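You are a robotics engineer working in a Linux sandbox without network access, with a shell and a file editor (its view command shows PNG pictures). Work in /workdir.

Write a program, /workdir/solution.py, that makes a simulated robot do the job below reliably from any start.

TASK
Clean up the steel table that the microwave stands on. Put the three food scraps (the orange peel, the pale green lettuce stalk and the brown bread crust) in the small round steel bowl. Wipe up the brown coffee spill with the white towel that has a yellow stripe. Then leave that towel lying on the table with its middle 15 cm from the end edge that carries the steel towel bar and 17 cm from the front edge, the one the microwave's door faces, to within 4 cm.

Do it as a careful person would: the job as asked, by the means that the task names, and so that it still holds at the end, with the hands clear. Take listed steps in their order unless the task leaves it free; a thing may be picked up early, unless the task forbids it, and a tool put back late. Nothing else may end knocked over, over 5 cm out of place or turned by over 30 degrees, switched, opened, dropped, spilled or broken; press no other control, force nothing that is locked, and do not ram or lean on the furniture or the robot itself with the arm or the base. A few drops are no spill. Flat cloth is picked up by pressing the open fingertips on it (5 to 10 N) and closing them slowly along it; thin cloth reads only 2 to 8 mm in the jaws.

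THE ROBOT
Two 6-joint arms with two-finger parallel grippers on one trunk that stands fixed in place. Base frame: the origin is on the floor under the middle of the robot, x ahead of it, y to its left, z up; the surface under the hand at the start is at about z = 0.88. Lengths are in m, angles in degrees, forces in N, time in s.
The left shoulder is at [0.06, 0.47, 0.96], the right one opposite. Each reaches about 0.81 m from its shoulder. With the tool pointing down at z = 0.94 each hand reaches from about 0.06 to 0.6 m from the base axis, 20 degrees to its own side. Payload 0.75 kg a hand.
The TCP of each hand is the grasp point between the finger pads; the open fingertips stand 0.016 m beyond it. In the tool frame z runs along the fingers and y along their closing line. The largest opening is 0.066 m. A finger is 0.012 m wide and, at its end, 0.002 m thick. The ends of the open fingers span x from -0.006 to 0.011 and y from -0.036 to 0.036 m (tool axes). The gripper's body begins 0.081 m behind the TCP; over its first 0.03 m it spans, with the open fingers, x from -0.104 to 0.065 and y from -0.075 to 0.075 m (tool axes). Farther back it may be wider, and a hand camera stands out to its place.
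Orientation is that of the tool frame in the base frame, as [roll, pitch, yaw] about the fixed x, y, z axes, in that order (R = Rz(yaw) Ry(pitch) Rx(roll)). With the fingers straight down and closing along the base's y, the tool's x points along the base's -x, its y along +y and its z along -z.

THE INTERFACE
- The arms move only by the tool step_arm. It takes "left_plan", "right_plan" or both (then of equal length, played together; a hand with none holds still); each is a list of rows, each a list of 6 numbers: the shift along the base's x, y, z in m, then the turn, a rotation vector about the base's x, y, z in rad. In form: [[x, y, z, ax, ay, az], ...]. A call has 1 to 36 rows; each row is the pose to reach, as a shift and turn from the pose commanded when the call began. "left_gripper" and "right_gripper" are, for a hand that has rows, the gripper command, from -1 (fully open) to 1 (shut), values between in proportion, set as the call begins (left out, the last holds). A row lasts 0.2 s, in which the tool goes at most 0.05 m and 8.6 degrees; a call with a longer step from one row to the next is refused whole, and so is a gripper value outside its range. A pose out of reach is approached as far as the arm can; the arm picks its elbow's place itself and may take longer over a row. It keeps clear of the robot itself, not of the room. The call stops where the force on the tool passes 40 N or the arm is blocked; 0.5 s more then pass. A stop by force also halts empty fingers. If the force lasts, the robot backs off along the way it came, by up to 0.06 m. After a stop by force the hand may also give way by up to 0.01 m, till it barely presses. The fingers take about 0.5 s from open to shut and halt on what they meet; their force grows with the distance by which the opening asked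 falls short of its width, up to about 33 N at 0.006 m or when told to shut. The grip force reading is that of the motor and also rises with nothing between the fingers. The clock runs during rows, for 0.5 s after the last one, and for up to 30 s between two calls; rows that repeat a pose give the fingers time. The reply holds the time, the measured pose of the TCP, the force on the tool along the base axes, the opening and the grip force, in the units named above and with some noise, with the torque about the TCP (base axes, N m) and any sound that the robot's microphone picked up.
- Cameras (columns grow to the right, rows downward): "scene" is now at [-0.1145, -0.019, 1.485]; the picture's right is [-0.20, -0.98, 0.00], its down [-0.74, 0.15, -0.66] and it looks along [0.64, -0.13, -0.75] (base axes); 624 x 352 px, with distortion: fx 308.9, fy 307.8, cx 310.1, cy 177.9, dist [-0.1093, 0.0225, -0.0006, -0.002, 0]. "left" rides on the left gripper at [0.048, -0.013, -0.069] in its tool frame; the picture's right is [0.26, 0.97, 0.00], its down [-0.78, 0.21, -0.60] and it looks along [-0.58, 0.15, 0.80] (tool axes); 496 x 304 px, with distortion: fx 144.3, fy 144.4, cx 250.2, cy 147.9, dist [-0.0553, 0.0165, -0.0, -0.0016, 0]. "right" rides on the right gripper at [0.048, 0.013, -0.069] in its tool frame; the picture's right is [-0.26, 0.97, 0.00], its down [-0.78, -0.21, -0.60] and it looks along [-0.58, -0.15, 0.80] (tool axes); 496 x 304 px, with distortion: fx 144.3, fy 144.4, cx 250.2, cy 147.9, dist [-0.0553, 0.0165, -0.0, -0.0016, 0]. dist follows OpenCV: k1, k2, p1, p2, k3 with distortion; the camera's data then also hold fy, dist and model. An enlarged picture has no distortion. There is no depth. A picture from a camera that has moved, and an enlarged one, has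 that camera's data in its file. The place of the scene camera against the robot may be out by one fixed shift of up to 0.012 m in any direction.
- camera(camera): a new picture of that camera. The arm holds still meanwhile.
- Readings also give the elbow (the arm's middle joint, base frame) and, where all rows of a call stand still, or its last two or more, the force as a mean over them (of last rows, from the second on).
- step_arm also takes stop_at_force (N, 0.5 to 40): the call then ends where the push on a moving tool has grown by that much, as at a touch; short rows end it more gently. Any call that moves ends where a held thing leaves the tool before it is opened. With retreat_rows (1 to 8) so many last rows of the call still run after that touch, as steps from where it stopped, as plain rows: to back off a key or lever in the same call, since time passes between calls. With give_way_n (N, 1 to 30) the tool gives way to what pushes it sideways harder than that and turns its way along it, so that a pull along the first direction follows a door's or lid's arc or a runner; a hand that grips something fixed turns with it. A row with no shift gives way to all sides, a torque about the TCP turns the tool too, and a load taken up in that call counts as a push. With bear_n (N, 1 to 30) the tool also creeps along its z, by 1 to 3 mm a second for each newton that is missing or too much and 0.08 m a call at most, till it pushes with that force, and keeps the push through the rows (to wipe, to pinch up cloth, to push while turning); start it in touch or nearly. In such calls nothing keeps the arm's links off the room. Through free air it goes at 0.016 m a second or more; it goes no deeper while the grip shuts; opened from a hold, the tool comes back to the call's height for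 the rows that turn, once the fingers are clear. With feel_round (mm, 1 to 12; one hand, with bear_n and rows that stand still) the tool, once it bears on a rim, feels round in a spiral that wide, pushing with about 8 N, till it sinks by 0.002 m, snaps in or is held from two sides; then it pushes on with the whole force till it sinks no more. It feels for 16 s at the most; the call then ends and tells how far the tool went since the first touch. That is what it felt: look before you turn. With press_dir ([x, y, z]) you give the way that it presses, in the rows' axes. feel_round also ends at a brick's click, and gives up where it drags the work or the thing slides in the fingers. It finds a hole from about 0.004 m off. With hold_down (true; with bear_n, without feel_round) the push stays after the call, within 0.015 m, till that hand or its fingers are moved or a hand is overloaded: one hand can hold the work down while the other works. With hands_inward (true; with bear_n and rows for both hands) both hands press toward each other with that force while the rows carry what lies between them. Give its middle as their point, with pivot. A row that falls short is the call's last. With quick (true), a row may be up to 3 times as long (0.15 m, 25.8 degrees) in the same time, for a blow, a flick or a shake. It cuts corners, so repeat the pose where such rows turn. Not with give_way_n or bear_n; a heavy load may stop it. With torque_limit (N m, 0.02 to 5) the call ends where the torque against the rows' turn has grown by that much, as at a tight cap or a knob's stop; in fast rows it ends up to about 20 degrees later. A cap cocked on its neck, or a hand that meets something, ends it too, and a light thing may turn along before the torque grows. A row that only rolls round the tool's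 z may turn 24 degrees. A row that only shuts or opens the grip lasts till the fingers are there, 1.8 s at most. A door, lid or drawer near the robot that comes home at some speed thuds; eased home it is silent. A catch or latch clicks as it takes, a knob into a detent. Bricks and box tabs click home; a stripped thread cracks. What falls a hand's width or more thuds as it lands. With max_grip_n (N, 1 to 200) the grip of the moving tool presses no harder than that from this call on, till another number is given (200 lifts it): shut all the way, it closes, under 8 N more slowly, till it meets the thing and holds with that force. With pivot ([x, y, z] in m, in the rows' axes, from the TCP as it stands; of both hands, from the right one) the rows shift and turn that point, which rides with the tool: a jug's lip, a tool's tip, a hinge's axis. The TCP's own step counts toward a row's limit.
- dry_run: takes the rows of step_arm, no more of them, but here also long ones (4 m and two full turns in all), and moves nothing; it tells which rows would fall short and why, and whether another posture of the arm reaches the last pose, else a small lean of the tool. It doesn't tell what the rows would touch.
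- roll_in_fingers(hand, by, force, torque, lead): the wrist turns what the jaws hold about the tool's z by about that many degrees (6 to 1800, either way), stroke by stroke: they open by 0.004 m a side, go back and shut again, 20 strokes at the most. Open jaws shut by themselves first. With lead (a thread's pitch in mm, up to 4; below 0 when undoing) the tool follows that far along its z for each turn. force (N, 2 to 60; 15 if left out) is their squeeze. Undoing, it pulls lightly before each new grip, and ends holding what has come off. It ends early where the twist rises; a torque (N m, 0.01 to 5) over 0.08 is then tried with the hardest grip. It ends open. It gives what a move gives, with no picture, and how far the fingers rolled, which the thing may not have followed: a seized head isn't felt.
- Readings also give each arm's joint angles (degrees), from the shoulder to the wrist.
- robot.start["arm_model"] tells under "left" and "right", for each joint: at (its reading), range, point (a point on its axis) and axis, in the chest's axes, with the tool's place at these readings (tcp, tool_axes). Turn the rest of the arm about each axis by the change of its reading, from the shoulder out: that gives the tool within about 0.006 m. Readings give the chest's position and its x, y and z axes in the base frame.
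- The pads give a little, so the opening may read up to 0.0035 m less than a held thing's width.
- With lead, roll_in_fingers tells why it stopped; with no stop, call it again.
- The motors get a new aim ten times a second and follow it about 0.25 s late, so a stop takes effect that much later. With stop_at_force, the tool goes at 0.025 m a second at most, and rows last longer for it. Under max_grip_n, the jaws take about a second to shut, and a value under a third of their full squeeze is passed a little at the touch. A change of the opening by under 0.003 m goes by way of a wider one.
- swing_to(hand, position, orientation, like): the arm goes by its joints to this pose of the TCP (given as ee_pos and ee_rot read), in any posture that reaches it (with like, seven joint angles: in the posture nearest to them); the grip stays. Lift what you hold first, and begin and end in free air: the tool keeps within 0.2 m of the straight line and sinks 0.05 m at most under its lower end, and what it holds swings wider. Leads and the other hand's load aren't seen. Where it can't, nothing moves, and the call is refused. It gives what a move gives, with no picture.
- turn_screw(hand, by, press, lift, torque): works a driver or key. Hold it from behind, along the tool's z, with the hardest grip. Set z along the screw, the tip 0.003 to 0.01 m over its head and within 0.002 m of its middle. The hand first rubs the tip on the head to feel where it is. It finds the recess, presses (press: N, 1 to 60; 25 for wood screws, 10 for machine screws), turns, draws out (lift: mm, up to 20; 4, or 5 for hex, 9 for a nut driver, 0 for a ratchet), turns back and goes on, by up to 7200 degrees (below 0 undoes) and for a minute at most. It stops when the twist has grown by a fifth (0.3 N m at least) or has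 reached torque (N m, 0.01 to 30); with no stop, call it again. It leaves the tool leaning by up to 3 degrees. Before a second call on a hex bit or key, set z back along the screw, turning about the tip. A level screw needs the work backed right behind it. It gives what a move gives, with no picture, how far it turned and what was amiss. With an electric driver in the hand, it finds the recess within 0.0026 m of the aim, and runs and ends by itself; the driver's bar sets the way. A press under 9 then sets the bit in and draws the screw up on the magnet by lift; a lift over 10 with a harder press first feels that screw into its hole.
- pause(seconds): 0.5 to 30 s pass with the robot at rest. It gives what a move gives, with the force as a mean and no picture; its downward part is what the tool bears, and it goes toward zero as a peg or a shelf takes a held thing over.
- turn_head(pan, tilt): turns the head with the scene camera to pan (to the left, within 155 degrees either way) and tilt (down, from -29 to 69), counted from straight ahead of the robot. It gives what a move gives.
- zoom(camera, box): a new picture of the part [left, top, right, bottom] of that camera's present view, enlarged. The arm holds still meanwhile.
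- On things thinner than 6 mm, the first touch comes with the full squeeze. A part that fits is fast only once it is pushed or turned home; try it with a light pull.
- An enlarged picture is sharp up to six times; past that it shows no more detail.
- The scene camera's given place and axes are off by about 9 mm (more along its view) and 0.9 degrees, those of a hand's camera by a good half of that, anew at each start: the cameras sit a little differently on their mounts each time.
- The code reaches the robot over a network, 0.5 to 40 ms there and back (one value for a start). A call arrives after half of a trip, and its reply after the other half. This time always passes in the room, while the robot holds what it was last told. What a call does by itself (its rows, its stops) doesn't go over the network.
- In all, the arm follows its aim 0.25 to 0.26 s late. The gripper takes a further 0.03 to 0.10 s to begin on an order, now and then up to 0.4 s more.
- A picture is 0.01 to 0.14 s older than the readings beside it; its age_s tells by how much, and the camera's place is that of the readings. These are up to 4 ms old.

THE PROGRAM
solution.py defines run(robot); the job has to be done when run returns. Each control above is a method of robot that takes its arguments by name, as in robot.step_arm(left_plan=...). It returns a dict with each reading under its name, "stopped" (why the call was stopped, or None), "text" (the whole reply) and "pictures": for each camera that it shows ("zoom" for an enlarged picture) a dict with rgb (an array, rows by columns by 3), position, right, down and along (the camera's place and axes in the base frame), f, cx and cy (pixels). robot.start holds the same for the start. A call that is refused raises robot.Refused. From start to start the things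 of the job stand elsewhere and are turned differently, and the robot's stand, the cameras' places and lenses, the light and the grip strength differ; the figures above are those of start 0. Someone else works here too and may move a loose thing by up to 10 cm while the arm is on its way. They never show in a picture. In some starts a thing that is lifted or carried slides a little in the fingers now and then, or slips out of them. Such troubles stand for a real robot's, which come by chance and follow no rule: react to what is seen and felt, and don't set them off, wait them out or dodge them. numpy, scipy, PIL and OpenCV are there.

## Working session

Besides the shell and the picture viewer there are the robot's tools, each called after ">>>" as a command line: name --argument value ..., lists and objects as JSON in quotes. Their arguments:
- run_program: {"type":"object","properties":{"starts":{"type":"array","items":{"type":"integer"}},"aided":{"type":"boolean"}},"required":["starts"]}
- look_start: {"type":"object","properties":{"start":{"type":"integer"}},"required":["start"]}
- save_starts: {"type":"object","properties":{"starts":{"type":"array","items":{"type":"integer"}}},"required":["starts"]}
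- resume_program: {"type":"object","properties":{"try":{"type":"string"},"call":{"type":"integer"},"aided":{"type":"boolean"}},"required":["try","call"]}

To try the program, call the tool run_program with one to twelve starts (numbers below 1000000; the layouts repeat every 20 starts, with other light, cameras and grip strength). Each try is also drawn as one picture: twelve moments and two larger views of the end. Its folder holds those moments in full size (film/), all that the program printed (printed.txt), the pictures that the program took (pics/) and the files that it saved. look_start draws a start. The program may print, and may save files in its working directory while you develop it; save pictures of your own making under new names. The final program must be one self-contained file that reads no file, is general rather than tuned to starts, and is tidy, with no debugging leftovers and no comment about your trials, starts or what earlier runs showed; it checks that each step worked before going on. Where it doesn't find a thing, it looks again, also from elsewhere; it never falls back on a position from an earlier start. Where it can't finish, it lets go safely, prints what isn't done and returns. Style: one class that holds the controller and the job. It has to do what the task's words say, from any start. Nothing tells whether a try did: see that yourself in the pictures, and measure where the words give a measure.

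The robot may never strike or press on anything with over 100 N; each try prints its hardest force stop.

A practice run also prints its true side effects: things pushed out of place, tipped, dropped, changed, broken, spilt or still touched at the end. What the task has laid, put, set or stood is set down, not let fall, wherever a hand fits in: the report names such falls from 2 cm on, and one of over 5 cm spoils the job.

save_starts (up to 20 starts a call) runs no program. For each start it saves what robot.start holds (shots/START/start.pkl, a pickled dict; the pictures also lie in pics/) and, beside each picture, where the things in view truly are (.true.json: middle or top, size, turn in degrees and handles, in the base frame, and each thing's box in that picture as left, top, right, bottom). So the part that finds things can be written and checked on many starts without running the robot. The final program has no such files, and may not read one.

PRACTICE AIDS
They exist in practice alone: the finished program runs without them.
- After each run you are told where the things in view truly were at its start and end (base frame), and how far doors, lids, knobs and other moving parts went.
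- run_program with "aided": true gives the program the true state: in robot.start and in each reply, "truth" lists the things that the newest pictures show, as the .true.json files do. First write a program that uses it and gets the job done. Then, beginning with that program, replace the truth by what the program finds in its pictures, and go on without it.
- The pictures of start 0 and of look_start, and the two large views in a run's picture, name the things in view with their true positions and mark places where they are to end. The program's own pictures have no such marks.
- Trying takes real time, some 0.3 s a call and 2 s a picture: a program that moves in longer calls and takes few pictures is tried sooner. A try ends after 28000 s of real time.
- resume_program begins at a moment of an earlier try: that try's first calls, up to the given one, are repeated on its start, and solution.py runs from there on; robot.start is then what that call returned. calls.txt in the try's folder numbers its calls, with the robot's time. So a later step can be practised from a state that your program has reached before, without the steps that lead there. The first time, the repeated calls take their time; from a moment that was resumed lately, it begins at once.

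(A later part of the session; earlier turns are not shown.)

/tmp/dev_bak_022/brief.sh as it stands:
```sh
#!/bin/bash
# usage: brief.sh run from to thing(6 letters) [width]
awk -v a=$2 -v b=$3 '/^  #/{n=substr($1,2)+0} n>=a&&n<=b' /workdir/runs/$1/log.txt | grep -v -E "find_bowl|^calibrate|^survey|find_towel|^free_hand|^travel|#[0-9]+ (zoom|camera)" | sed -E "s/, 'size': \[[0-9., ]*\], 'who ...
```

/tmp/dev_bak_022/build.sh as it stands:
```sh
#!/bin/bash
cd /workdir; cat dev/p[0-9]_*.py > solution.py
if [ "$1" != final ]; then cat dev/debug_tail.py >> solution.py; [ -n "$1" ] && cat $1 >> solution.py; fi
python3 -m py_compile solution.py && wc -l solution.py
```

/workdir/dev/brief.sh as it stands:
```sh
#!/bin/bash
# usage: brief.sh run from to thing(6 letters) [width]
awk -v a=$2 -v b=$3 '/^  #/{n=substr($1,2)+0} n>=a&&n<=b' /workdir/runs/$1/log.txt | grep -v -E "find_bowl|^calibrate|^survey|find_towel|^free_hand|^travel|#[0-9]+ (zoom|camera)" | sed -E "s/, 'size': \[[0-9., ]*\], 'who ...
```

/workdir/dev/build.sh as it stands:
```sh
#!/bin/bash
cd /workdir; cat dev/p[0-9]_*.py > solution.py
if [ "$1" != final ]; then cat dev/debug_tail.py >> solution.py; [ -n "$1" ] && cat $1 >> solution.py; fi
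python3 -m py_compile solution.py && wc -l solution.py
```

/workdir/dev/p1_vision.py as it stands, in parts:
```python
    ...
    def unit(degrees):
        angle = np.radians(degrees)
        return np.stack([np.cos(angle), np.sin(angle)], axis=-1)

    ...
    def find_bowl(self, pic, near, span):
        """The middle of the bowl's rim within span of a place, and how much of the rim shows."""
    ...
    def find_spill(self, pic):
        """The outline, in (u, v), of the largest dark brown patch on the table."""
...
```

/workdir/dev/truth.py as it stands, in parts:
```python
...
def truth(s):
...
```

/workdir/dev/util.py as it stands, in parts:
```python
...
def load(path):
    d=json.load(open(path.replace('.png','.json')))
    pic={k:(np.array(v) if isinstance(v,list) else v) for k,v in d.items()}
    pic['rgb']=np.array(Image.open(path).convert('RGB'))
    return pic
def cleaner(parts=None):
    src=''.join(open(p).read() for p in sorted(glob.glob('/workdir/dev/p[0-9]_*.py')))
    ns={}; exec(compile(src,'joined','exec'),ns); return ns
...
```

```bash
cd /workdir; for x in "138 142 24 3" "138 229 62 20" "7 352 24 24"; do set -- $x; echo "== $1"; sed -n "$(( $2 - $3 )),$(( $2 + $4 ))p" runs/023_start$1/log.txt | grep -v -E "find_towel|find_bowl|^calibrate|#[0-9]+ (zoom|camera)|^survey" | sed -E "s/, 'size': \[[0-9., ]*\], 'whole': (True|False)//g; s/ -> None//; s/'xy': //g; s/'turn': //g; s/, \('oil.*//" | uniq | cut -c1-200; done
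```

```text
== 138
      truth [('orange', [0.322, -0.192, 0.887], 24.0), ('soup b', [0.403, 0.087, 0.906], 82.0), ('lettuc', [0.407, 0.084, 0.895], 83.0), ('bread ', [0.539, 0.063, 0.889], 55.0), ('yellow', [0.348, -0.
check_scrap ['left', {[0.303, -0.1904], 23.857}] [-0.0067, -0.007]
  #61 t101.1 l n5 d[ -0. -57. -62.]  [0.2864, -0.1599, 0.9666] [-178.8, 50.8, 115.2] F [1.9, -4.1, 6.5] w 0.066 0.1  
travel ['left', [0.2862, -0.1523, 0.9639, -66.143, 48.0], {[0.303, -0.1904], 23.857}] 
      truth [('orange', [0.322, -0.192, 0.887], 24.0), ('soup b', [0.403, 0.087, 0.906], 82.0), ('lettuc', [0.407, 0.084, 0.895], 83.0), ('bread ', [0.539, 0.063, 0.889], 55.0), ('yellow', [0.348, -0.
check_scrap ['left', {[0.3026, -0.1867], 24.1932}] [-0.0071, -0.0033]
  #64 t103.0 l n5 d[ 12. -35.  -9.]  [0.2974, -0.1926, 0.9507] [-178.4, 52.7, 115.7] F [-6.4, 25.3, -1.4] w 0.066 0.0  
      truth [('orange', [0.322, -0.192, 0.887], 24.0), ('soup b', [0.403, 0.087, 0.906], 82.0), ('lettuc', [0.407, 0.084, 0.895], 83.0), ('bread ', [0.539, 0.063, 0.889], 55.0), ('yellow', [0.348, -0.
check_scrap ['left', {[0.3019, -0.187], 23.6674}] [-0.0078, -0.0036]
  #67 t104.9 l n5 d[-1.  2.  0.] {'bear_n': 3} [0.2955, -0.1929, 0.9422] [-178.2, 53.5, 115.7] F [0.8, -6.6, 4.6] w 0.066 0.1  
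  #68 t106.4 l n5 d[-0.  3.  0.] {'bear_n': 3} [0.2945, -0.1908, 0.9289] [-178.2, 53.5, 115.5] F [1.9, -4.4, 6.8] w 0.066 0.0  
  #69 t108.0 l n5 d[0. 1. 0.] {'bear_n': 3} [0.2945, -0.1904, 0.9186] [-178.5, 53.9, 115.1] F [1.4, -4.2, 7.0] w 0.066 0.0  
  #70 t109.1 l n3 d[0. 0. 0.] {'bear_n': 3} [0.2946, -0.1907, 0.9185] [-178.5, 54.1, 115.0] F [1.4, -3.4, 8.5] w 0.066 0.0  
  #71 t110.2 l n3 d[0. 0. 0.] {'bear_n': 3} [0.2947, -0.1909, 0.9183] [-178.6, 54.2, 114.9] F [0.3, 1.3, 7.5] w 0.066 0.0  
  #72 t111.4 l n3 d[0. 0. 0.] {'bear_n': 3} [0.2948, -0.1909, 0.9182] [-178.6, 54.3, 114.9] F [-1.0, 1.1, 7.1] w 0.066 0.0  
sink ['left', [0.2985, -0.1795, 0.8989, -65.8068, 48.0]] -> 0.0097 
pick_up TROUBLE the fingers touched something above the table
  #73 t112.5 l n3 d[ 3. -8. 57.]  [0.2981, -0.197, 0.9376] [-178.3, 54.9, 115.8] F [0.1, 0.8, -5.5] w 0.066 0.1  
free_hand ['left'] 
  #74 t120.3 l n36 d[-12. 802. 189.]  [0.2911, 0.6052, 1.159] [175.3, 5.2, -149.7] F [10.5, 5.4, 11.6] w 0.066 0.0  
== 138
      truth [('orange', [0.322, -0.192, 0.887], 24.0), ('soup b', [0.403, 0.087, 0.906], 82.0), ('lettuc', [0.407, 0.084, 0.895], 83.0), ('bread ', [0.539, 0.063, 0.889], 55.0), ('yellow', [0.348, -0.
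check_scrap ['left', {[0.302, -0.1854], 24.1279}] [-0.0074, -0.0019]
  #84 t139.2 l n5 d[ 15. -26. -31.]  [0.2942, -0.1915, 0.9448] [-178.9, 52.4, 115.2] F [-8.1, 23.5, -0.8] w 0.066 0.1  
      truth [('orange', [0.322, -0.192, 0.887], 24.0), ('soup b', [0.403, 0.087, 0.906], 82.0), ('lettuc', [0.407, 0.084, 0.895], 83.0), ('bread ', [0.539, 0.063, 0.889], 55.0), ('yellow', [0.348, -0.
check_scrap ['left', {[0.3006, -0.1857], 24.4714}] [-0.0088, -0.0022]
  #87 t141.1 l n5 d[1. 2. 0.] {'bear_n': 3} [0.2959, -0.1918, 0.9378] [-178.7, 53.1, 115.3] F [1.2, -5.3, 6.2] w 0.066 0.0  
  #88 t142.6 l n5 d[-1.  2.  0.] {'bear_n': 3} [0.2951, -0.1893, 0.9272] [-178.7, 53.1, 115.3] F [1.5, -6.0, 5.7] w 0.066 0.0  
  #89 t144.1 l n5 d[-1.  1.  0.] {'bear_n': 3} [0.2951, -0.1891, 0.9178] [-178.7, 53.2, 115.4] F [1.9, -6.1, 6.1] w 0.066 0.1  
  #90 t145.2 l n3 d[0. 0. 0.] {'bear_n': 3} [0.2954, -0.189, 0.9097] [-178.8, 53.2, 115.3] F [1.8, -4.9, 5.7] w 0.066 0.1  
sink ['left', [0.2973, -0.1783, 0.8989, -65.8721, 48.0]] -> 0.0009 
  #91 t146.0 l n1 d[0. 0. 5.]  [0.295, -0.1888, 0.909] [-178.8, 53.0, 115.2] F [-0.6, -1.0, 1.6] w 0.066 0.2  
  #92 t148.5 l n6 d[0. 0. 0.] {'max_grip_n': 15, 'left_gripper': 1.0} [0.295, -0.188, 0.9082] [-178.6, 52.7, 115.3] F [-1.4, 1.8, 1.5] w 0.0478 14.4  
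  #93 t149.7 l n3 d[ 4. -8. 62.]  [0.2981, -0.1935, 0.9387] [-178.8, 53.9, 115.2] F [-1.4, 2.2, -9.4] w 0.0478 14.8  
  #94 t151.2 l n5 d[-19.  43.  18.]  [0.2838, -0.1564, 0.9682] [-178.8, 51.1, 115.4] F [7.4, -23.1, -3.3] w 0.0478 14.6  
pick_up ['left', {[0.3006, -0.1857], 24.4714}] 
  #95 t155.1 l n13 d[ 59. 291.  -4.]  [0.3381, 0.1327, 0.9796] [178.2, 3.3, 131.2] F [10.8, -14.3, 1.6] w 0.0478 14.7  
travel ['left', [0.3351, 0.1404, 0.98, -50.1733, 0.0]] 
      truth [('orange', [0.342, 0.14, 0.957], 40.0), ('soup b', [0.403, 0.087, 0.906], 82.0), ('lettuc', [0.407, 0.084, 0.895], 83.0), ('bread ', [0.539, 0.063, 0.889], 55.0), ('yellow', [0.348, -0.29
check_bowl [] -> True {[0.3815, 0.0849]}
  #97 t156.7 l n5 d[ 42. -45. -10.]  [0.3783, 0.0922, 0.9791] [178.8, 4.3, 131.1] F [-12.8, 15.6, -6.7] w 0.0478 14.8  
ABOVE left [0.3694, 0.1016, 0.9789, -50.4075, 0.5952] [0.3815, 0.0849]
      truth [('orange', [0.382, 0.099, 0.957], 39.0), ('soup b', [0.403, 0.087, 0.906], 82.0), ('lettuc', [0.407, 0.084, 0.895], 83.0), ('bread ', [0.539, 0.063, 0.889], 55.0), ('yellow', [0.348, -0.2
  #99 t158.2 l n5 d[-2.  0.  0.] {'bear_n': 3} [0.3793, 0.0909, 0.9723] [178.8, 4.7, 131.1] F [3.7, -3.0, 6.7] w 0.0478 15.4  
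  #100 t159.8 l n5 d[-2.  1.  0.] {'bear_n': 3} [0.377, 0.0926, 0.9589] [178.8, 4.4, 131.1] F [4.9, -4.9, 5.8] w 0.0478 15.1  
  #101 t161.3 l n5 d[-1.  0.  0.] {'bear_n': 3} [0.3761, 0.0927, 0.9495] [178.8, 4.6, 131.1] F [3.7, -3.7, 7.0] w 0.0478 15.2  
  #102 t162.8 l n5 d[-0. -0.  0.] {'bear_n': 3} [0.3766, 0.0924, 0.942] [178.8, 5.0, 131.2] F [5.2, -5.0, 12.0] w 0.0478 14.1  
  #103 t164.3 l n5 d[-0.  0.  0.] {'bear_n': 3} [0.3767, 0.0923, 0.942] [178.7, 5.0, 131.2] F [2.9, -1.7, 8.8] w 0.0478 14.6  
  #104 t165.8 l n5 d[0. 0. 0.] {'bear_n': 3} [0.3766, 0.0923, 0.9419] [178.7, 5.0, 131.2] F [3.9, -2.7, 8.8] w 0.0478 14.9  
sink ['left', [0.3671, 0.102, 0.91, -50.1733, 0.0]] -> 0.0316 
  #105 t167.3 l n5 d[ 2. -2. 65.]  [0.3773, 0.0907, 0.9796] [178.6, 4.0, 131.3] F [-0.8, 1.1, -9.8] w 0.0478 14.2  
  #106 t168.3 l n2 d[-0.  0. 14.]  [0.3775, 0.0907, 0.9938] [178.6, 4.0, 131.2] F [-0.5, 0.6, -9.4] w 0.0478 14.5  
  #107 t171.8 l n11 d[-13. -14. -22.]  [0.3647, 0.0751, 0.9908] [-178.3, 31.5, 175.4] F [5.1, -7.7, 4.3] w 0.0478 14.6  
travel ['left', [0.3629, 0.0865, 0.98, -5.1733, 28.0]] 
      truth [('orange', [0.384, 0.086, 0.968], 85.0), ('soup b', [0.403, 0.087, 0.906], 82.0), ('lettuc', [0.408, 0.083, 0.895], 82.0), ('bread ', [0.539, 0.063, 0.889], 55.0), ('yellow', [0.348, -0.2
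check_bowl [] -> False {[0.3255, 0.0589]}
  #109 t174.2 l n5 d[-55. -26.  -1.]  [0.3099, 0.0508, 0.9792] [-177.2, 30.4, 169.3] F [7.7, -18.4, 1.0] w 0.0478 14.4  
travel ['left', [0.3073, 0.0628, 0.98, -12.1755, 28.0]] 
      truth [('orange', [0.33, 0.061, 0.956], 78.0), ('soup b', [0.403, 0.087, 0.906], 82.0), ('lettuc', [0.408, 0.083, 0.895], 82.0), ('bread ', [0.539, 0.063, 0.889], 55.0), ('yellow', [0.348, -0.29
check_bowl [] -> False {[0.3215, 0.0689]}
  #111 t176.2 l n3 d[-4.  8.  4.]  [0.3038, 0.0591, 0.9832] [-176.0, 30.6, 169.2] F [7.0, -18.1, 1.2] w 0.0478 14.4  
travel ['left', [0.3033, 0.0727, 0.98, -11.9291, 28.0]] 
      truth [('orange', [0.324, 0.069, 0.96], 78.0), ('soup b', [0.403, 0.087, 0.906], 82.0), ('lettuc', [0.408, 0.083, 0.895], 82.0), ('bread ', [0.539, 0.063, 0.889], 55.0), ('yellow', [0.348, -0.29
check_bowl [] -> False {[0.3235, 0.0549]}
  #113 t178.1 l n3 d[  6. -20.  -6.]  [0.3097, 0.0434, 0.9905] [-175.4, 31.2, 169.2] F [-5.8, 15.8, -4.4] w 0.0478 15.1  
travel ['left', [0.3053, 0.0589, 0.98, -12.624, 28.0]] 
      truth [('orange', [0.33, 0.052, 0.967], 77.0), ('soup b', [0.403, 0.087, 0.906], 82.0), ('lettuc', [0.408, 0.083, 0.895], 82.0), ('bread ', [0.539, 0.063, 0.889], 55.0), ('yellow', [0.348, -0.29
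check_bowl [] -> False {[0.3235, 0.0689]}
put_in_bowl TROUBLE the scrap found no room in the bowl
  #115 t181.0 l n11 d[ -27. -204.  -11.]  [0.2784, -0.1609, 0.9719] [-178.6, 51.4, 114.8] F [-7.2, 19.9, -0.5] w 0.0478 14.5  
travel ['left', [0.2836, -0.1477, 0.9639, -65.8721, 48.0]] 
  #116 t182.3 l n4 d[ 17. -27. -27.]  [0.2965, -0.1892, 0.9454] [-178.1, 52.1, 115.5] F [-9.1, 25.2, -2.1] w 0.0478 14.5  
  #117 t183.8 l n5 d[-1.  1.  0.] {'bear_n': 3} [0.2974, -0.1909, 0.9381] [-177.9, 52.8, 115.7] F [2.3, -5.7, 6.2] w 0.0478 14.8  
  #118 t185.3 l n5 d[-2.  2.  0.] {'bear_n': 3} [0.2969, -0.1888, 0.9268] [-178.0, 52.8, 115.6] F [2.3, -5.2, 7.0] w 0.0478 14.9  
  #119 t186.9 l n5 d[-2.  0.  0.] {'bear_n': 3} [0.2958, -0.1875, 0.9149] [-177.9, 52.8, 115.8] F [2.7, -6.3, 5.8] w 0.0478 14.6  
  #120 t188.0 l n3 d[0. 0. 0.] {'bear_n': 3} [0.2959, -0.188, 0.9083] [-178.1, 52.9, 115.7] F [1.4, -5.4, 7.2] w 0.0478 14.3  
sink ['left', [0.2973, -0.1783, 0.8989, -65.8721, 48.0]] -> -0.0004 
  #121 t189.3 l n3 d[0. 0. 0.] {'left_gripper': -1.0} [0.2963, -0.1873, 0.9067] [-178.5, 52.8, 115.5] F [2.5, -4.3, 5.9] w 0.0658 0.0  
  #122 t190.4 l n3 d[ 4. -8. 65.]  [0.298, -0.1949, 0.9329] [-178.1, 54.0, 116.2] F [-0.7, 2.0, -8.6] w 0.0658 0.1  
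  #123 t191.7 l n4 d[-19.  45.  24.]  [0.2814, -0.1542, 0.9695] [-178.9, 50.9, 114.7] F [6.5, -21.3, -2.7] w 0.0658 0.1  
set_down ['left', [0.2973, -0.1783, 0.8989, -65.8721, 48.0]] 
free_hand ['left'] 
  #124 t199.5 l n36 d[-18. 792. 175.]  [0.2635, 0.6404, 1.1709] [177.1, 4.3, -139.3] F [9.9, 6.5, 12.0] w 0.0658 0.0  
  #125 t201.3 l n6 d[-116.   81.    0.]  [0.1478, 0.7233, 1.1712] [177.7, 5.0, -108.0] F [4.6, 8.9, 8.6] w 0.0658 0.0  
      truth [('orange', [0.317, -0.196, 0.887], 24.0), ('soup b', [0.403, 0.087, 0.906], 82.0), ('lettuc', [0.408, 0.083, 0.895], 82.0), ('bread ', [0.539, 0.063, 0.889], 55.0), ('yellow', [0.348, -0.
== 7
  #174 t282.7 r n3 d[0. 0. 0.] {'bear_n': 3} [0.5916, 0.0468, 0.9394] [-179.4, 66.4, -117.0] F [6.5, 1.4, 6.5] w 0.0386 15.0  
  #175 t283.9 r n3 d[0. 0. 0.] {'bear_n': 3} [0.5918, 0.0466, 0.9384] [-179.3, 66.4, -117.0] F [5.4, 1.4, 6.8] w 0.0386 15.4  
sink ['right', [0.5993, 0.04, 0.934, 60.5209, 65.0]] -> 0.0053 
  #176 t285.5 r n5 d[ 3.  2. 97.]  [0.5947, 0.0499, 0.9858] [178.2, 66.9, -119.7] F [-2.4, -1.2, -8.8] w 0.0384 15.4  
  #177 t287.9 r n9 d[-84.   2. -42.]  [0.5099, 0.0519, 0.9881] [-176.4, 63.9, -146.3] F [2.4, 2.3, 4.9] w 0.0384 15.4  
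travel ['right', [0.5169, 0.0532, 0.98, 30.5209, 65.0]] 
      truth [('orange', [0.588, 0.081, 0.899], 52.0), ('soup b', [0.6, 0.094, 0.906], 134.0), ('lettuc', [0.615, 0.105, 0.903], -47.0), ('bread ', [0.517, 0.065, 0.98], -60.0), ('yellow', [0.39, -0.17
check_bowl [] -> True {[0.6038, 0.0839]}
  #179 t289.5 r n5 d[ 48.  32. -18.]  [0.5535, 0.0827, 0.9608] [-178.2, 63.9, -148.2] F [-15.5, -22.3, 0.4] w 0.0384 14.7  
ABOVE right [0.5583, 0.0815, 0.9636, 30.5946, 64.8138] [0.6038, 0.0839]
      truth [('orange', [0.588, 0.081, 0.899], 52.0), ('soup b', [0.6, 0.094, 0.906], 134.0), ('lettuc', [0.615, 0.105, 0.903], -47.0), ('bread ', [0.562, 0.096, 0.955], -60.0), ('yellow', [0.39, -0.1
  #181 t291.1 r n5 d[ 1. -2.  0.] {'bear_n': 3} [0.5566, 0.0818, 0.9532] [-178.7, 64.4, -148.9] F [2.8, 5.4, 4.8] w 0.0384 14.9  
  #182 t292.6 r n5 d[-1. -1.  0.] {'bear_n': 3} [0.5558, 0.0799, 0.9404] [-179.4, 64.6, -149.6] F [3.6, 7.9, 5.5] w 0.0384 14.9  
  #183 t293.8 r n3 d[0. 0. 0.] {'bear_n': 3} [0.5559, 0.0813, 0.9396] [179.9, 65.2, -150.2] F [2.0, 5.4, 7.3] w 0.0384 14.5  
  #184 t294.9 r n3 d[0. 0. 0.] {'bear_n': 3} [0.5553, 0.0817, 0.9393] [-180.0, 65.2, -150.1] F [0.2, 4.3, 7.6] w 0.0384 14.7  
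  #185 t296.1 r n3 d[0. 0. 0.] {'bear_n': 3} [0.5549, 0.0815, 0.9373] [-179.6, 65.1, -149.6] F [-3.1, -3.0, 6.8] w 0.0384 14.9  
  #186 t297.2 r n3 d[0. 0. 0.] {'bear_n': 3} [0.5549, 0.0816, 0.9372] [-179.5, 65.2, -149.5] F [-3.5, -2.4, 8.1] w 0.0384 15.0  
  #187 t298.4 r n3 d[0. 0. 0.] {'bear_n': 3} [0.5548, 0.0817, 0.9369] [-179.4, 65.2, -149.4] F [-3.2, -2.9, 7.7] w 0.0384 15.7  
  #188 t299.5 r n3 d[0. 0. 0.] {'bear_n': 3} [0.5546, 0.0818, 0.9367] [-179.2, 65.2, -149.2] F [2.7, 8.3, 6.0] w 0.0384 14.7  
sink ['right', [0.56, 0.0786, 0.934, 30.5209, 65.0]] -> 0.0048 
  #189 t301.1 r n5 d[ 1.  3. 98.]  [0.5591, 0.0847, 0.9866] [-179.8, 65.4, -149.6] F [-0.1, -2.2, -7.5] w 0.0382 14.1  
put_in_bowl TROUBLE the bowl is out of reach
  #190 t305.7 r n20 d[ -19. -266.  -69.]  [0.5357, -0.1836, 0.9575] [-176.1, 16.2, 171.1] F [-19.3, -14.0, -5.7] w 0.0382 14.7  
travel ['right', [0.5446, -0.185, 0.9634, -9.3459, 16.0]] 
  #191 t306.9 r n3 d[ 14.  -0. -25.]  [0.5476, -0.185, 0.9315] [-179.1, 14.1, 171.1] F [-18.7, -12.1, -3.1] w 0.0382 14.6  
  #192 t308.4 r n5 d[1. 1. 0.] {'bear_n': 3} [0.5524, -0.1819, 0.922] [-179.8, 14.7, 171.3] F [4.1, 3.7, 5.5] w 0.0382 14.8  
  #193 t310.0 r n5 d[-2. -1.  0.] {'bear_n': 3} [0.55, -0.1832, 0.9076] [-179.8, 14.6, 171.1] F [4.4, 2.7, 7.4] w 0.0382 14.9  
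  #194 t311.1 r n3 d[0. 0. 0.] {'bear_n': 3} [0.5516, -0.1828, 0.9063] [-180.0, 15.1, 171.1] F [8.6, 6.4, 13.1] w 0.0382 14.7  
  #195 t312.2 r n3 d[0. 0. 0.] {'bear_n': 3} [0.5517, -0.1828, 0.9064] [-180.0, 15.1, 171.1] F [-3.5, -1.0, 5.6] w 0.0382 14.5  
  #196 t313.4 r n3 d[0. 0. 0.] {'bear_n': 3} [0.5519, -0.1828, 0.9056] [179.9, 15.2, 171.1] F [10.8, 8.0, 13.5] w 0.0382 14.6  
  #197 t314.6 r n3 d[0. 0. 0.] {'bear_n': 3} [0.5519, -0.1828, 0.9057] [179.9, 15.3, 171.1] F [-3.3, -2.4, 4.2] w 0.0382 14.9  
sink ['right', [0.5569, -0.187, 0.8984, -9.3459, 16.0]] -> 0.0084 
  #198 t316.3 r n3 d[0. 0. 0.] {'right_gripper': -0.76} [0.5519, -0.1826, 0.9059] [179.8, 15.2, 171.0] F [-6.6, -4.1, -2.8] w 0.0582 0.1  
  #199 t317.5 r n3 d[ 5.  4. 50.]  [0.5556, -0.1827, 0.9344] [-179.5, 15.4, 171.0] F [-7.5, -6.6, -7.7] w 0.0582 0.0  
  #200 t318.7 r n3 d[-24.  -3.  18.]  [0.5358, -0.183, 0.9519] [-178.5, 13.9, 171.5] F [20.0, 12.4, 0.6] w 0.0582 0.1  
set_down ['right', [0.5569, -0.187, 0.8984, -9.3459, 16.0]] 
free_hand ['right'] 
  #201 t325.5 r n31 d[-388. -516.  201.]  [0.1478, -0.7001, 1.1715] [179.3, -2.3, 110.8] F [-0.5, 1.9, -5.9] w 0.0582 0.0  
      truth [('orange', [0.588, 0.082, 0.898], 50.0), ('soup b', [0.6, 0.093, 0.906], 131.0), ('lettuc', [0.616, 0.104, 0.903], -49.0), ('bread ', [0.556, -0.181, 0.889], -102.0), ('yellow', [0.39, -0
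```

```bash
cd /workdir; for r in runs/02[1-3]_start*; do echo -n "$r: "; grep -E "find_bowl .* 0.12 " $r/log.txt | sed -E 's/.*find_bowl \[([-0-9.]*), ([-0-9.]*)\] 0.12 -> \[\[([-0-9.]*), ([-0-9.]*)\], ([0-9.]*)\]/\1 \2 \3 \4 \5/' | awk '{printf "%.0f/%.2f ", 1000*sqrt(($1-$3)^2+($2-$4)^2), $5}'; echo; done; ls runs/023_start138/ | grep -E "c10[6-9]|c11[0-4]"
```

```text
runs/021_start120: 2/0.41 2/0.46 4/0.49 
runs/021_start125: 2/0.45 6/0.42 3/0.46 
runs/021_start128: 0/0.53 3/0.46 3/0.51 
runs/021_start130: 3/0.61 2/0.42 2/0.60 
runs/021_start131: 2/0.63 2/0.52 3/0.65 
runs/021_start135: 2/0.54 0/0.56 0/0.49 
runs/021_start137: 3/0.42 4/0.41 3/0.46 2/0.57 6/0.45 
runs/021_start138: 2/0.54 3/0.42 
runs/022_start2: 2/0.45 4/0.48 4/0.52 2/0.48 4/0.46 
runs/022_start9: 3/0.62 2/0.58 2/0.60 
runs/023_start1: 2/0.63 66/0.41 6/0.46 0/0.54 
runs/023_start12: 2/0.46 0/0.47 2/0.58 
runs/023_start138: 2/0.52 4/0.41 62/0.36 11/0.28 14/0.33 14/0.43 61/0.39 4/0.33 4/0.39 0/0.59 3/0.52 
runs/023_start158: 2/0.45 2/0.48 2/0.40 0/0.63 3/0.48 
runs/023_start178: 2/0.58 2/0.48 3/0.44 2/0.61 3/0.48 
runs/023_start3: 2/0.44 3/0.45 0/0.62 
runs/023_start6: 3/0.62 2/0.59 2/0.56 
runs/023_start7: 0/0.56 0/0.49 0/0.57 0/0.58 2/0.45 0/0.40 
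c108_zoom.json
c108_zoom.png
c110_zoom.json
c110_zoom.png
c112_zoom.json
c112_zoom.png
c114_zoom.json
c114_zoom.png
```

```bash
cd /workdir; cat dev/montage.py; grep -n -E "find_bowl .* 0.12 |check_bowl" runs/023_start138/log.txt | cut -c1-150; grep -B3 -E "find_bowl .* 0.12 " runs/023_start138/log.txt | grep zoom; grep -A1 -B3 -E "find_bowl .* 0.12 " runs/023_start1/log.txt | grep -E "zoom|truth|find_b" | cut -c1-190
```

```text
import pickle, numpy as np, cv2, sys
for g in range(5):
    ims=[]
    for s in range(g*4,g*4+4):
        d=pickle.load(open(f'shots/{s}/start.pkl','rb'))
        im=d['pictures']['scene']['rgb'][:,:,::-1].copy()
        im=cv2.resize(im,None,fx=1.5,fy=1.5,interpolation=cv2.INTER_CUBIC)
        cv2.putText(im,str(s),(5,25),0,0.9,(0,255,0),2)
        ims.append(im)
    cv2.imwrite(f'view/m{g}.png',np.vstack([np.hstack(ims[:2]),np.hstack(ims[2:])]))
75:   find_bowl [0.3982, 0.0929] 0.12 -> [[0.3982, 0.0909], 0.5244]
76:check_bowl [] -> True {'xy': [0.3982, 0.0929]}
190:   find_bowl [0.3815, 0.0849] 0.12 -> [[0.3795, 0.0889], 0.4071]
191:check_bowl [] -> True {'xy': [0.3815, 0.0849]}
209:   find_bowl [0.3815, 0.0849] 0.12 -> [[0.3255, 0.0589], 0.3638]
210:check_bowl [] -> False {'xy': [0.3255, 0.0589]}
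215:   find_bowl [0.3255, 0.0589] 0.12 -> [[0.3215, 0.0689], 0.2811]
216:check_bowl [] -> False {'xy': [0.3215, 0.0689]}
221:   find_bowl [0.3215, 0.0689] 0.12 -> [[0.3235, 0.0549], 0.3317]
222:check_bowl [] -> False {'xy': [0.3235, 0.0549]}
227:   find_bowl [0.3235, 0.0549] 0.12 -> [[0.3235, 0.0689], 0.4326]
228:check_bowl [] -> False {'xy': [0.3235, 0.0689]}
288:   find_bowl [0.3823, 0.0845] 0.12 -> [[0.3223, 0.0725], 0.3891]
289:check_bowl [] -> False {'xy': [0.3223, 0.0725]}
294:   find_bowl [0.3223, 0.0725] 0.12 -> [[0.3203, 0.0685], 0.3323]
295:check_bowl [] -> True {'xy': [0.3223, 0.0725]}
334:   find_bowl [0.3703, 0.0745] 0.12 -> [[0.3703, 0.0705], 0.3901]
335:check_bowl [] -> True {'xy': [0.3703, 0.0745]}
391:   find_bowl [0.3001, 0.1078] 0.12 -> [[0.3001, 0.1078], 0.5857]
392:check_bowl [] -> True {'xy': [0.3001, 0.1078]}
437:   find_bowl [0.3001, 0.1078] 0.12 -> [[0.3021, 0.1058], 0.5156]
438:check_bowl [] -> True {'xy': [0.3001, 0.1078]}
  #35 zoom {'camera': 'scene', 'box': [161, 144, 335, 264]}
  #96 zoom {'camera': 'scene', 'box': [163, 144, 337, 262]}
  #108 zoom {'camera': 'scene', 'box': [163, 144, 337, 262]}
  #110 zoom {'camera': 'scene', 'box': [170, 156, 353, 286]}
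  #112 zoom {'camera': 'scene', 'box': [165, 157, 348, 288]}
  #114 zoom {'camera': 'scene', 'box': [172, 156, 355, 287]}
  #146 zoom {'camera': 'scene', 'box': [163, 144, 337, 262]}
  #148 zoom {'camera': 'scene', 'box': [163, 157, 347, 288]}
  #171 zoom {'camera': 'scene', 'box': [167, 146, 342, 267]}
  #202 zoom {'camera': 'scene', 'box': [139, 166, 330, 305]}
  #225 zoom {'camera': 'scene', 'box': [139, 166, 330, 305]}
  #33 zoom {'camera': 'scene', 'box': [175, 148, 330, 268]}
      truth [('orange', [0.31, -0.163, 0.887], -118.0), ('soup b', [0.454, 0.02, 0.906], -65.0), ('lettuc', [0.316, -0.281, 0.888], -100.0), ('bread ', [0.408, -0.049, 0.979], -40.0), ('yell
   find_bowl [0.4579, 0.0176] 0.12 -> [[0.4559, 0.0176], 0.6262]
  #73 zoom {'camera': 'scene', 'box': [180, 147, 333, 266]}
      truth [('orange', [0.31, -0.163, 0.887], -118.0), ('soup b', [0.457, 0.009, 0.906], -70.0), ('lettuc', [0.438, 0.008, 0.975], -145.0), ('bread ', [0.447, -0.01, 0.901], -43.0), ('yello
   find_bowl [0.4612, 0.0113] 0.12 -> [[0.3972, -0.0027], 0.4107]
  #75 zoom {'camera': 'scene', 'box': [185, 158, 347, 290]}
      truth [('orange', [0.31, -0.163, 0.887], -118.0), ('soup b', [0.457, 0.009, 0.906], -70.0), ('lettuc', [0.379, -0.02, 0.969], -142.0), ('bread ', [0.447, -0.01, 0.901], -43.0), ('yello
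   find_bowl [0.3972, -0.0027] 0.12 -> [[0.3952, -0.0087], 0.4605]
  #134 zoom {'camera': 'scene', 'box': [180, 149, 335, 270]}
      truth [('orange', [0.418, -0.045, 0.975], -129.0), ('soup b', [0.447, 0.008, 0.906], -73.0), ('lettuc', [0.426, 0.021, 0.9], -130.0), ('bread ', [0.448, -0.008, 0.9], -39.0), ('yellow'
   find_bowl [0.4484, 0.0058] 0.12 -> [[0.4484, 0.0058], 0.537]
```

```bash
cd /workdir; python3 - <<'E'
import cv2, numpy as np
ims=[cv2.imread(f'runs/023_start{s}/c{n:03d}_zoom.png') for s,n in [(138,96),(138,108),(138,146),(138,148),(1,73),(1,75)]]
ims=[cv2.resize(i,(480,340)) for i in ims]
cv2.imwrite('/tmp/v.png',np.vstack([np.hstack(ims[:3]),np.hstack(ims[3:])]))
E
dev/brief.sh 023_start1 73 92 lettuc 170; echo; dev/brief.sh 023_start138 146 166 orange 170
```

```text
         lettuc [0.438, 0.008, 0.975], -145.0
check_bowl [] -> False {[0.3972, -0.0027]}
  #74 t114.2 r n5 d[-62. -32.   6.]  [0.3738, -0.0155, 0.9785] [178.9, 28.5, -143.8] F [10.7, 17.2, -0.3] w 0.0225 15.8  
         lettuc [0.379, -0.02, 0.969], -142.0
check_bowl [] -> True {[0.3972, -0.0027]}
  #76 t115.7 r n5 d[ 42.  38. -11.]  [0.4092, 0.019, 0.9795] [178.6, 29.1, -143.0] F [-13.5, -18.6, -5.9] w 0.0225 15.2  
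ABOVE right [0.4061, 0.0178, 0.978, 39.5996, 28.2462] [0.3972, -0.0027]
         lettuc [0.414, 0.015, 0.97], -141.0
  #85 t128.0 r n5 d[0. 0. 0.] {'bear_n': 3} [0.4121, 0.0162, 0.9287] [178.1, 30.0, -143.5] F [3.2, 2.6, 8.0] w 0.0225 15.3   (x8)
sink ['right', [0.409, 0.0152, 0.91, 39.1762, 28.0]] -> 0.0172 
  #86 t129.1 r n3 d[0. 0. 0.] {'right_gripper': -0.05} [0.4119, 0.0167, 0.9269] [178.0, 30.1, -143.6] F [3.0, 3.4, 6.4] w 0.0345 0.1  
  #87 t130.8 r n6 d[ 3.  4. 94.]  [0.4137, 0.0202, 0.9881] [178.7, 30.1, -143.5] F [-1.2, -1.1, -8.5] w 0.0345 0.1  
put_in_bowl ['right'] [[-0.0164, -0.0188, 0.8977], [0.0149, 0.0201, 0.9172]]
  #88 t138.6 r n36 d[-250. -723.  151.]  [0.1663, -0.705, 1.1689] [-178.3, 3.3, 113.2] F [6.6, -9.9, 11.5] w 0.0345 0.1  
  #89 t139.3 r n1 d[-21.  -9.   0.]  [0.1452, -0.7142, 1.1688] [-178.3, 3.4, 108.0] F [2.5, -5.1, 2.9] w 0.0345 0.1  
         lettuc [0.426, 0.021, 0.9], -130.0
plan_room [] 
choose_scrap [] -> [{[0.312, -0.1579], 59.6984}, 'right', True] 
switch_to ['right'] -> [0.0, 0.0] 

         orange [0.384, 0.084, 0.961], 84.0
check_bowl [] -> False {[0.3223, 0.0725]}
  #147 t236.5 l n5 d[-60.  -9.  -0.]  [0.3012, 0.0653, 0.984] [-176.3, 30.2, 170.4] F [6.3, -16.8, -0.3] w 0.0478 13.7  
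         orange [0.325, 0.074, 0.962], 78.0
check_bowl [] -> True {[0.3223, 0.0725]}
  #149 t238.1 l n5 d[ 53. -18. -10.]  [0.3466, 0.0516, 0.9845] [-176.1, 31.0, 169.6] F [-7.8, 14.0, -2.6] w 0.0478 13.9  
ABOVE left [0.3439, 0.0654, 0.9797, -11.7515, 28.1141] [0.3223, 0.0725]
         orange [0.37, 0.06, 0.962], 77.0
  #160 t253.3 l n5 d[0. 0. 0.] {'bear_n': 3} [0.3501, 0.0521, 0.9398] [-175.0, 31.9, 170.0] F [2.3, -4.4, 8.6] w 0.0478 13.7   (x10)
sink ['left', [0.348, 0.0672, 0.916, -11.6052, 28.0]] -> 0.0194 
  #161 t254.7 l n3 d[0. 0. 0.] {'left_gripper': -0.81} [0.3492, 0.0528, 0.9374] [-174.9, 31.7, 170.1] F [1.5, -3.6, 6.0] w 0.0597 0.2  
  #162 t256.2 l n5 d[ 3. -2. 76.]  [0.3524, 0.0514, 0.9888] [-177.1, 31.8, 169.7] F [0.5, 1.6, -9.4] w 0.0597 0.0  
  #163 t257.1 l n2 d[0. 0. 9.]  [0.3514, 0.0513, 0.9974] [-176.6, 31.8, 169.4] F [-1.2, 0.3, -9.1] w 0.0597 0.0  
put_in_bowl ['left'] [[0.0043, -0.0164, 0.9082], [-0.0152, 0.0187, 0.9122], [0.0357, -0.0077, 0.9184]]
  #164 t264.8 l n35 d[-205.  670.  152.]  [0.1483, 0.7242, 1.1708] [179.0, 4.5, -106.8] F [2.7, 5.9, 6.0] w 0.0597 0.0  
         orange [0.374, 0.059, 0.909], 76.0
```

View /tmp/v.png

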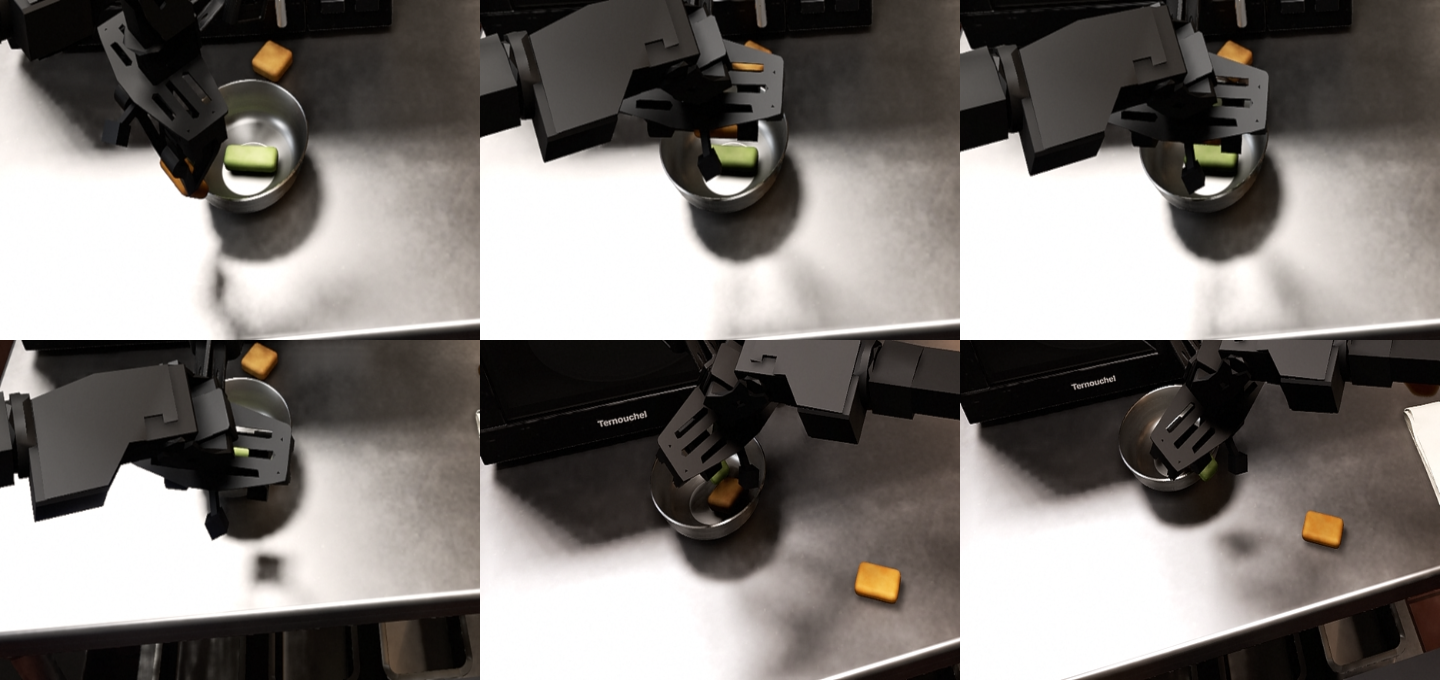

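```bash
cd /workdir; dev/build.sh final; cat dev/util.py | head -40; cat dev/truth.py | head -40; python3 - <<'E'
import json,glob
t=json.load(open(glob.glob('shots/0/pics/*scene*.true.json')[0])); print(json.dumps(t)[:1800])
E
```

```text
1423 solution.py
import json,numpy as np,cv2,pickle,glob,os
from PIL import Image
def load(path):
    d=json.load(open(path.replace('.png','.json')))
    pic={k:(np.array(v) if isinstance(v,list) else v) for k,v in d.items()}
    pic['rgb']=np.array(Image.open(path).convert('RGB'))
    return pic
def cleaner(parts=None):
    src=''.join(open(p).read() for p in sorted(glob.glob('/workdir/dev/p[0-9]_*.py')))
    ns={}; exec(compile(src,'joined','exec'),ns); return ns
def tile(ims,cols,out):
    h=max(i.shape[0] for i in ims); w=max(i.shape[1] for i in ims)
    rows=(len(ims)+cols-1)//cols
    big=np.zeros((rows*h,cols*w,3),np.uint8)
    for k,i in enumerate(ims): big[k//cols*h:k//cols*h+i.shape[0],k%cols*w:k%cols*w+i.shape[1]]=i
    Image.fromarray(big).save(out)
def rep(c,T,scraps):
    out=[]
    for x in scraps:
        n=min(['orange peel','lettuce stalk','bread crust'],key=lambda n:np.linalg.norm(x['xy']-T[n]['centre'][:2]))
        e=(x['xy']-T[n]['centre'][:2])*1e3
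        out.append(f"{n[:3] if np.linalg.norm(e)<45 else 'FALSE'} e({e[0]:.0f},{e[1]:.0f}) a{c.wrap(x['turn']-T[n]['yaw'],90):.0f} s{x['size'][0]*1e3:.0f}x{x['size'][1]*1e3:.0f} h{x.get('hue',0):.2f} p{x.get('pallor',0):.2f} f{x.get('filled',0):.2f}{'' if x['whole'] else ' cut'}")
    return ' | '.join(out)
import json,numpy as np
def truth(s):
    T={}
    for c in ['scene','left','right']:
        for t in json.load(open(f'/workdir/shots/{s%20}/pics/000_{c}.true.json'))['things']:
            T[t['name']]=t
    tw=np.array(T['yellow-striped bar towel']['centre'][:2]); cs=np.array(T['yellow-striped bar towel']['corners'])[:,:2]
    d=cs[0]-cs[3]; a=np.radians(round(np.degrees(np.arctan2(d[1],d[0]))/45)*45)
    v=np.array([np.cos(a),np.sin(a)]); u=np.array([-v[1],v[0]])
    T['corner']=tw-0.113*u-0.12*v; T['u']=u; T['v']=v
    return T
if __name__=='__main__':
    for s in range(20):
        T=truth(s); f=lambda n:((np.array(T[n]['centre'][:2])-T['corner'])@np.array([T['u'],T['v']]).T).round(3)
        print(s,T['corner'].round(3),T['v'].round(2),[ (n[:5],*f(n).tolist()) for n in ['orange peel','lettuce stalk','bread crust','soup bowl']])
{"time_s": 0.0, "things": [{"name": "orange peel", "centre": [0.47, -0.028, 0.887], "size": [0.05, 0.034, 0.014], "yaw": 31.0, "tilt": 0, "foot_top_z": [0.88, 0.894], "box": [256, 160, 276, 177]}, {"name": "soup bowl", "centre": [0.718, 0.151, 0.906], "size": [0.14, 0.136, 0.051], "yaw": 8.0, "tilt": 0, "foot_top_z": [0.88, 0.931], "box": [193, 97, 220, 118]}, {"name": "lettuce stalk", "centre": [0.639, -0.181, 0.888], "size": [0.06, 0.024, 0.016], "yaw": -2.0, "tilt": 0, "foot_top_z": [0.88, 0.896], "box": [303, 115, 313, 130]}, {"name": "bread crust", "centre": [0.602, -0.088, 0.889], "size": [0.04, 0.04, 0.018], "yaw": -134.0, "tilt":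 0, "foot_top_z": [0.88, 0.898], "box": [272, 127, 289, 141]}, {"name": "yellow-striped bar towel", "centre": [0.425, -0.208, 0.884], "corners": [[0.435, -0.329, 0.881], [0.538, -0.224, 0.887], [0.415, -0.094, 0.881], [0.31, -0.206, 0.883]], "top_z": 0.903, "own_corners": [[0.415, -0.094, 0.881], [0.409, -0.098, 0.883], [0.414, -0.102, 0.884], [0.42, -0.104, 0.885]], "lies_open": 0.26, "box": [293, 140, 375, 206]}, {"name": "microwave time dial", "centre": [0.76, -0.177, 1.037], "handles": [[0.758, -0.176, 1.037]], "moves": "turns", "axis": [0.71, -0.71, 0.0], "pivot": [0.768, -0.185, 1.037], "now": 0.0, "shut_open": [0.0, 330.0], "box": [292, 52, 306, 67]}, {"name": "microwave start button", "centre": [0.75, -0.199, 0.929], "handles": [[0.749, -0.198, 0.929]], "moves": "slides", "axis": [0.71, -0.71, 0.0], "now": -0.0, "shut_open": [0.0, 0.002], "box": [303, 87, 311, 94]}]}
```

```bash
cd /workdir; cat > dev/t9.py <<'E'
import sys,re; sys.path.insert(0,'dev')
from util import *
ns=cleaner(); C=ns['TableCleaner']
c=C.__new__(C)
good=[];bad=[]
for r in sorted(glob.glob('runs/02[1-3]_start*')):
    L=open(r+'/log.txt').read().split('\n')
    m=[l for l in L if l.startswith('locate_table')][0]
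    nums=[float(x) for x in re.findall(r'-?\d+\.\d+',m)]
    c.corner=np.array(nums[:2]); v=np.array(nums[2:4]); c.axes=np.array([[-v[1],v[0]],v])
    row=[]
    for i,l in enumerate(L):
        if re.search(r'find_bowl .* 0.12 ',l):
            j=i
            while 'zoom {' not in L[j]: j-=1
            n=int(re.search(r'#(\d+)',L[j]).group(1)); pic=load(f'{r}/c{n:03d}_zoom.png')
            mm=re.search(r"'soup b', \[([-0-9.]+), ([-0-9.]+)",L[j+1])
            if not mm: continue
            t=np.array([float(mm.group(1)),float(mm.group(2))])
            p,s=c.find_bowl(pic,t,0.025); good.append(s)
            b=[c.find_bowl(pic,p+d*c.unit(a),0.022)[1] for d in (0.05,0.075,0.1) for a in range(0,360,45)]; bad+=b
            row.append(f"{s:.2f}({np.linalg.norm(p-t)*1e3:.0f})/{max(b):.2f}")
    print(r[5:],*row)
print(np.percentile(good,[0,5,20,50]).round(2),np.percentile(bad,[50,80,90,95,99,100]).round(2))
E
python3 dev/t9.py
cat > dev/t10.py <<'E'
import sys,re; sys.path.insert(0,'dev')
from util import *
from truth import truth
ns=cleaner(); C=ns['TableCleaner']
for s in range(20):
    T=truth(s); c=C.__new__(C); c.corner=T['corner']; c.axes=np.array([T['u'],T['v']])
    sp=c.find_spill(load(f'shots/{s}/pics/000_scene.png'))
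    print(s,None if sp is None else (sp.min(0).round(3),sp.max(0).round(3)),end='; ')
E
python3 dev/t10.py
```

```text
021_start120 0.28(24)/0.32 0.35(24)/0.23 0.35(24)/0.40
021_start125 0.45(23)/0.32 0.46(23)/0.30 0.50(22)/0.43
021_start128 0.55(4)/0.42 0.49(4)/0.43 0.51(4)/0.45
021_start130 0.39(24)/0.37 0.26(21)/0.42 0.38(24)/0.37
021_start131 0.64(16)/0.39 0.52(14)/0.32 0.63(14)/0.42
021_start135 0.17(25)/0.36 0.14(24)/0.39 0.18(24)/0.32
021_start137 0.16(25)/0.36 0.13(25)/0.33 0.20(23)/0.35 0.31(25)/0.39 0.20(24)/0.36
021_start138 0.57(10)/0.31 0.42(11)/0.36
022_start2 0.50(3)/0.26 0.52(2)/0.30 0.55(0)/0.36 0.50(2)/0.29 0.47(3)/0.30
022_start9 0.60(23)/0.30 0.54(23)/0.39 0.56(23)/0.32
023_start1 0.54(24)/0.38 0.36(24)/0.40 0.35(22)/0.46 0.49(24)/0.37
023_start12 0.48(10)/0.32 0.48(8)/0.35 0.61(10)/0.40
023_start138 0.56(10)/0.31 0.40(11)/0.35 0.33(7)/0.36 0.15(11)/0.31 0.25(14)/0.34 0.17(8)/0.40 0.37(7)/0.39 0.29(15)/0.35 0.37(7)/0.28 0.62(10)/0.40 0.53(8)/0.37
023_start158 0.46(8)/0.29 0.48(11)/0.36 0.40(11)/0.31 0.63(9)/0.33 0.46(8)/0.31
023_start178 0.60(13)/0.38 0.50(11)/0.37 0.42(13)/0.38 0.63(10)/0.35 0.49(12)/0.33
023_start3 0.46(6)/0.38 0.46(6)/0.32 0.67(8)/0.41
023_start6 0.61(7)/0.31 0.59(6)/0.32 0.56(6)/0.25
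023_start7 0.65(8)/0.37 0.60(6)/0.42 0.66(6)/0.37 0.68(6)/0.47 0.45(6)/0.32 0.49(6)/0.39
[0.13 0.16 0.34 0.48] [0.12 0.22 0.3  0.35 0.4  0.47]
0 (array([0.099, 0.224]), array([0.156, 0.273])); 1 (array([0.07 , 0.218]), array([0.14 , 0.281])); 2 (array([0.115, 0.225]), array([0.181, 0.282])); 3 (array([0.09 , 0.232]), array([0.151, 0.286])); 4 (array([0.092, 0.233]), array([0.158, 0.292])); 5 (array([0.065, 0.217]), array([0.122, 0.266])); 6 (array([0.094, 0.247]), array([0.162, 0.31 ])); 7 (array([0.086, 0.229]), array([0.147, 0.285])); 8 (array([0.071, 0.246]), array([0.141, 0.312])); 9 (array([0.082, 0.229]), array([0.148, 0.288])); 10 (array([0.096, 0.251]), array([0.152, 0.302])); 11 (array([0.092, 0.224]), array([0.153, 0.278])); 12 (array([0.099, 0.219]), array([0.165, 0.28 ])); 13 (array([0.1  , 0.216]), array([0.166, 0.28 ])); 14 (array([0.104, 0.243]), array([0.173, 0.305])); 15 (array([0.087, 0.24 ]), array([0.142, 0.291])); 16 (array([0.105, 0.238]), array([0.171, 0.297])); 17 (array([0.084, 0.212]), array([0.138, 0.26 ])); 18 (array([0.095, 0.219]), array([0.162, 0.281])); 19 (array([0.085, 0.251]), array([0.155, 0.314])); 
```

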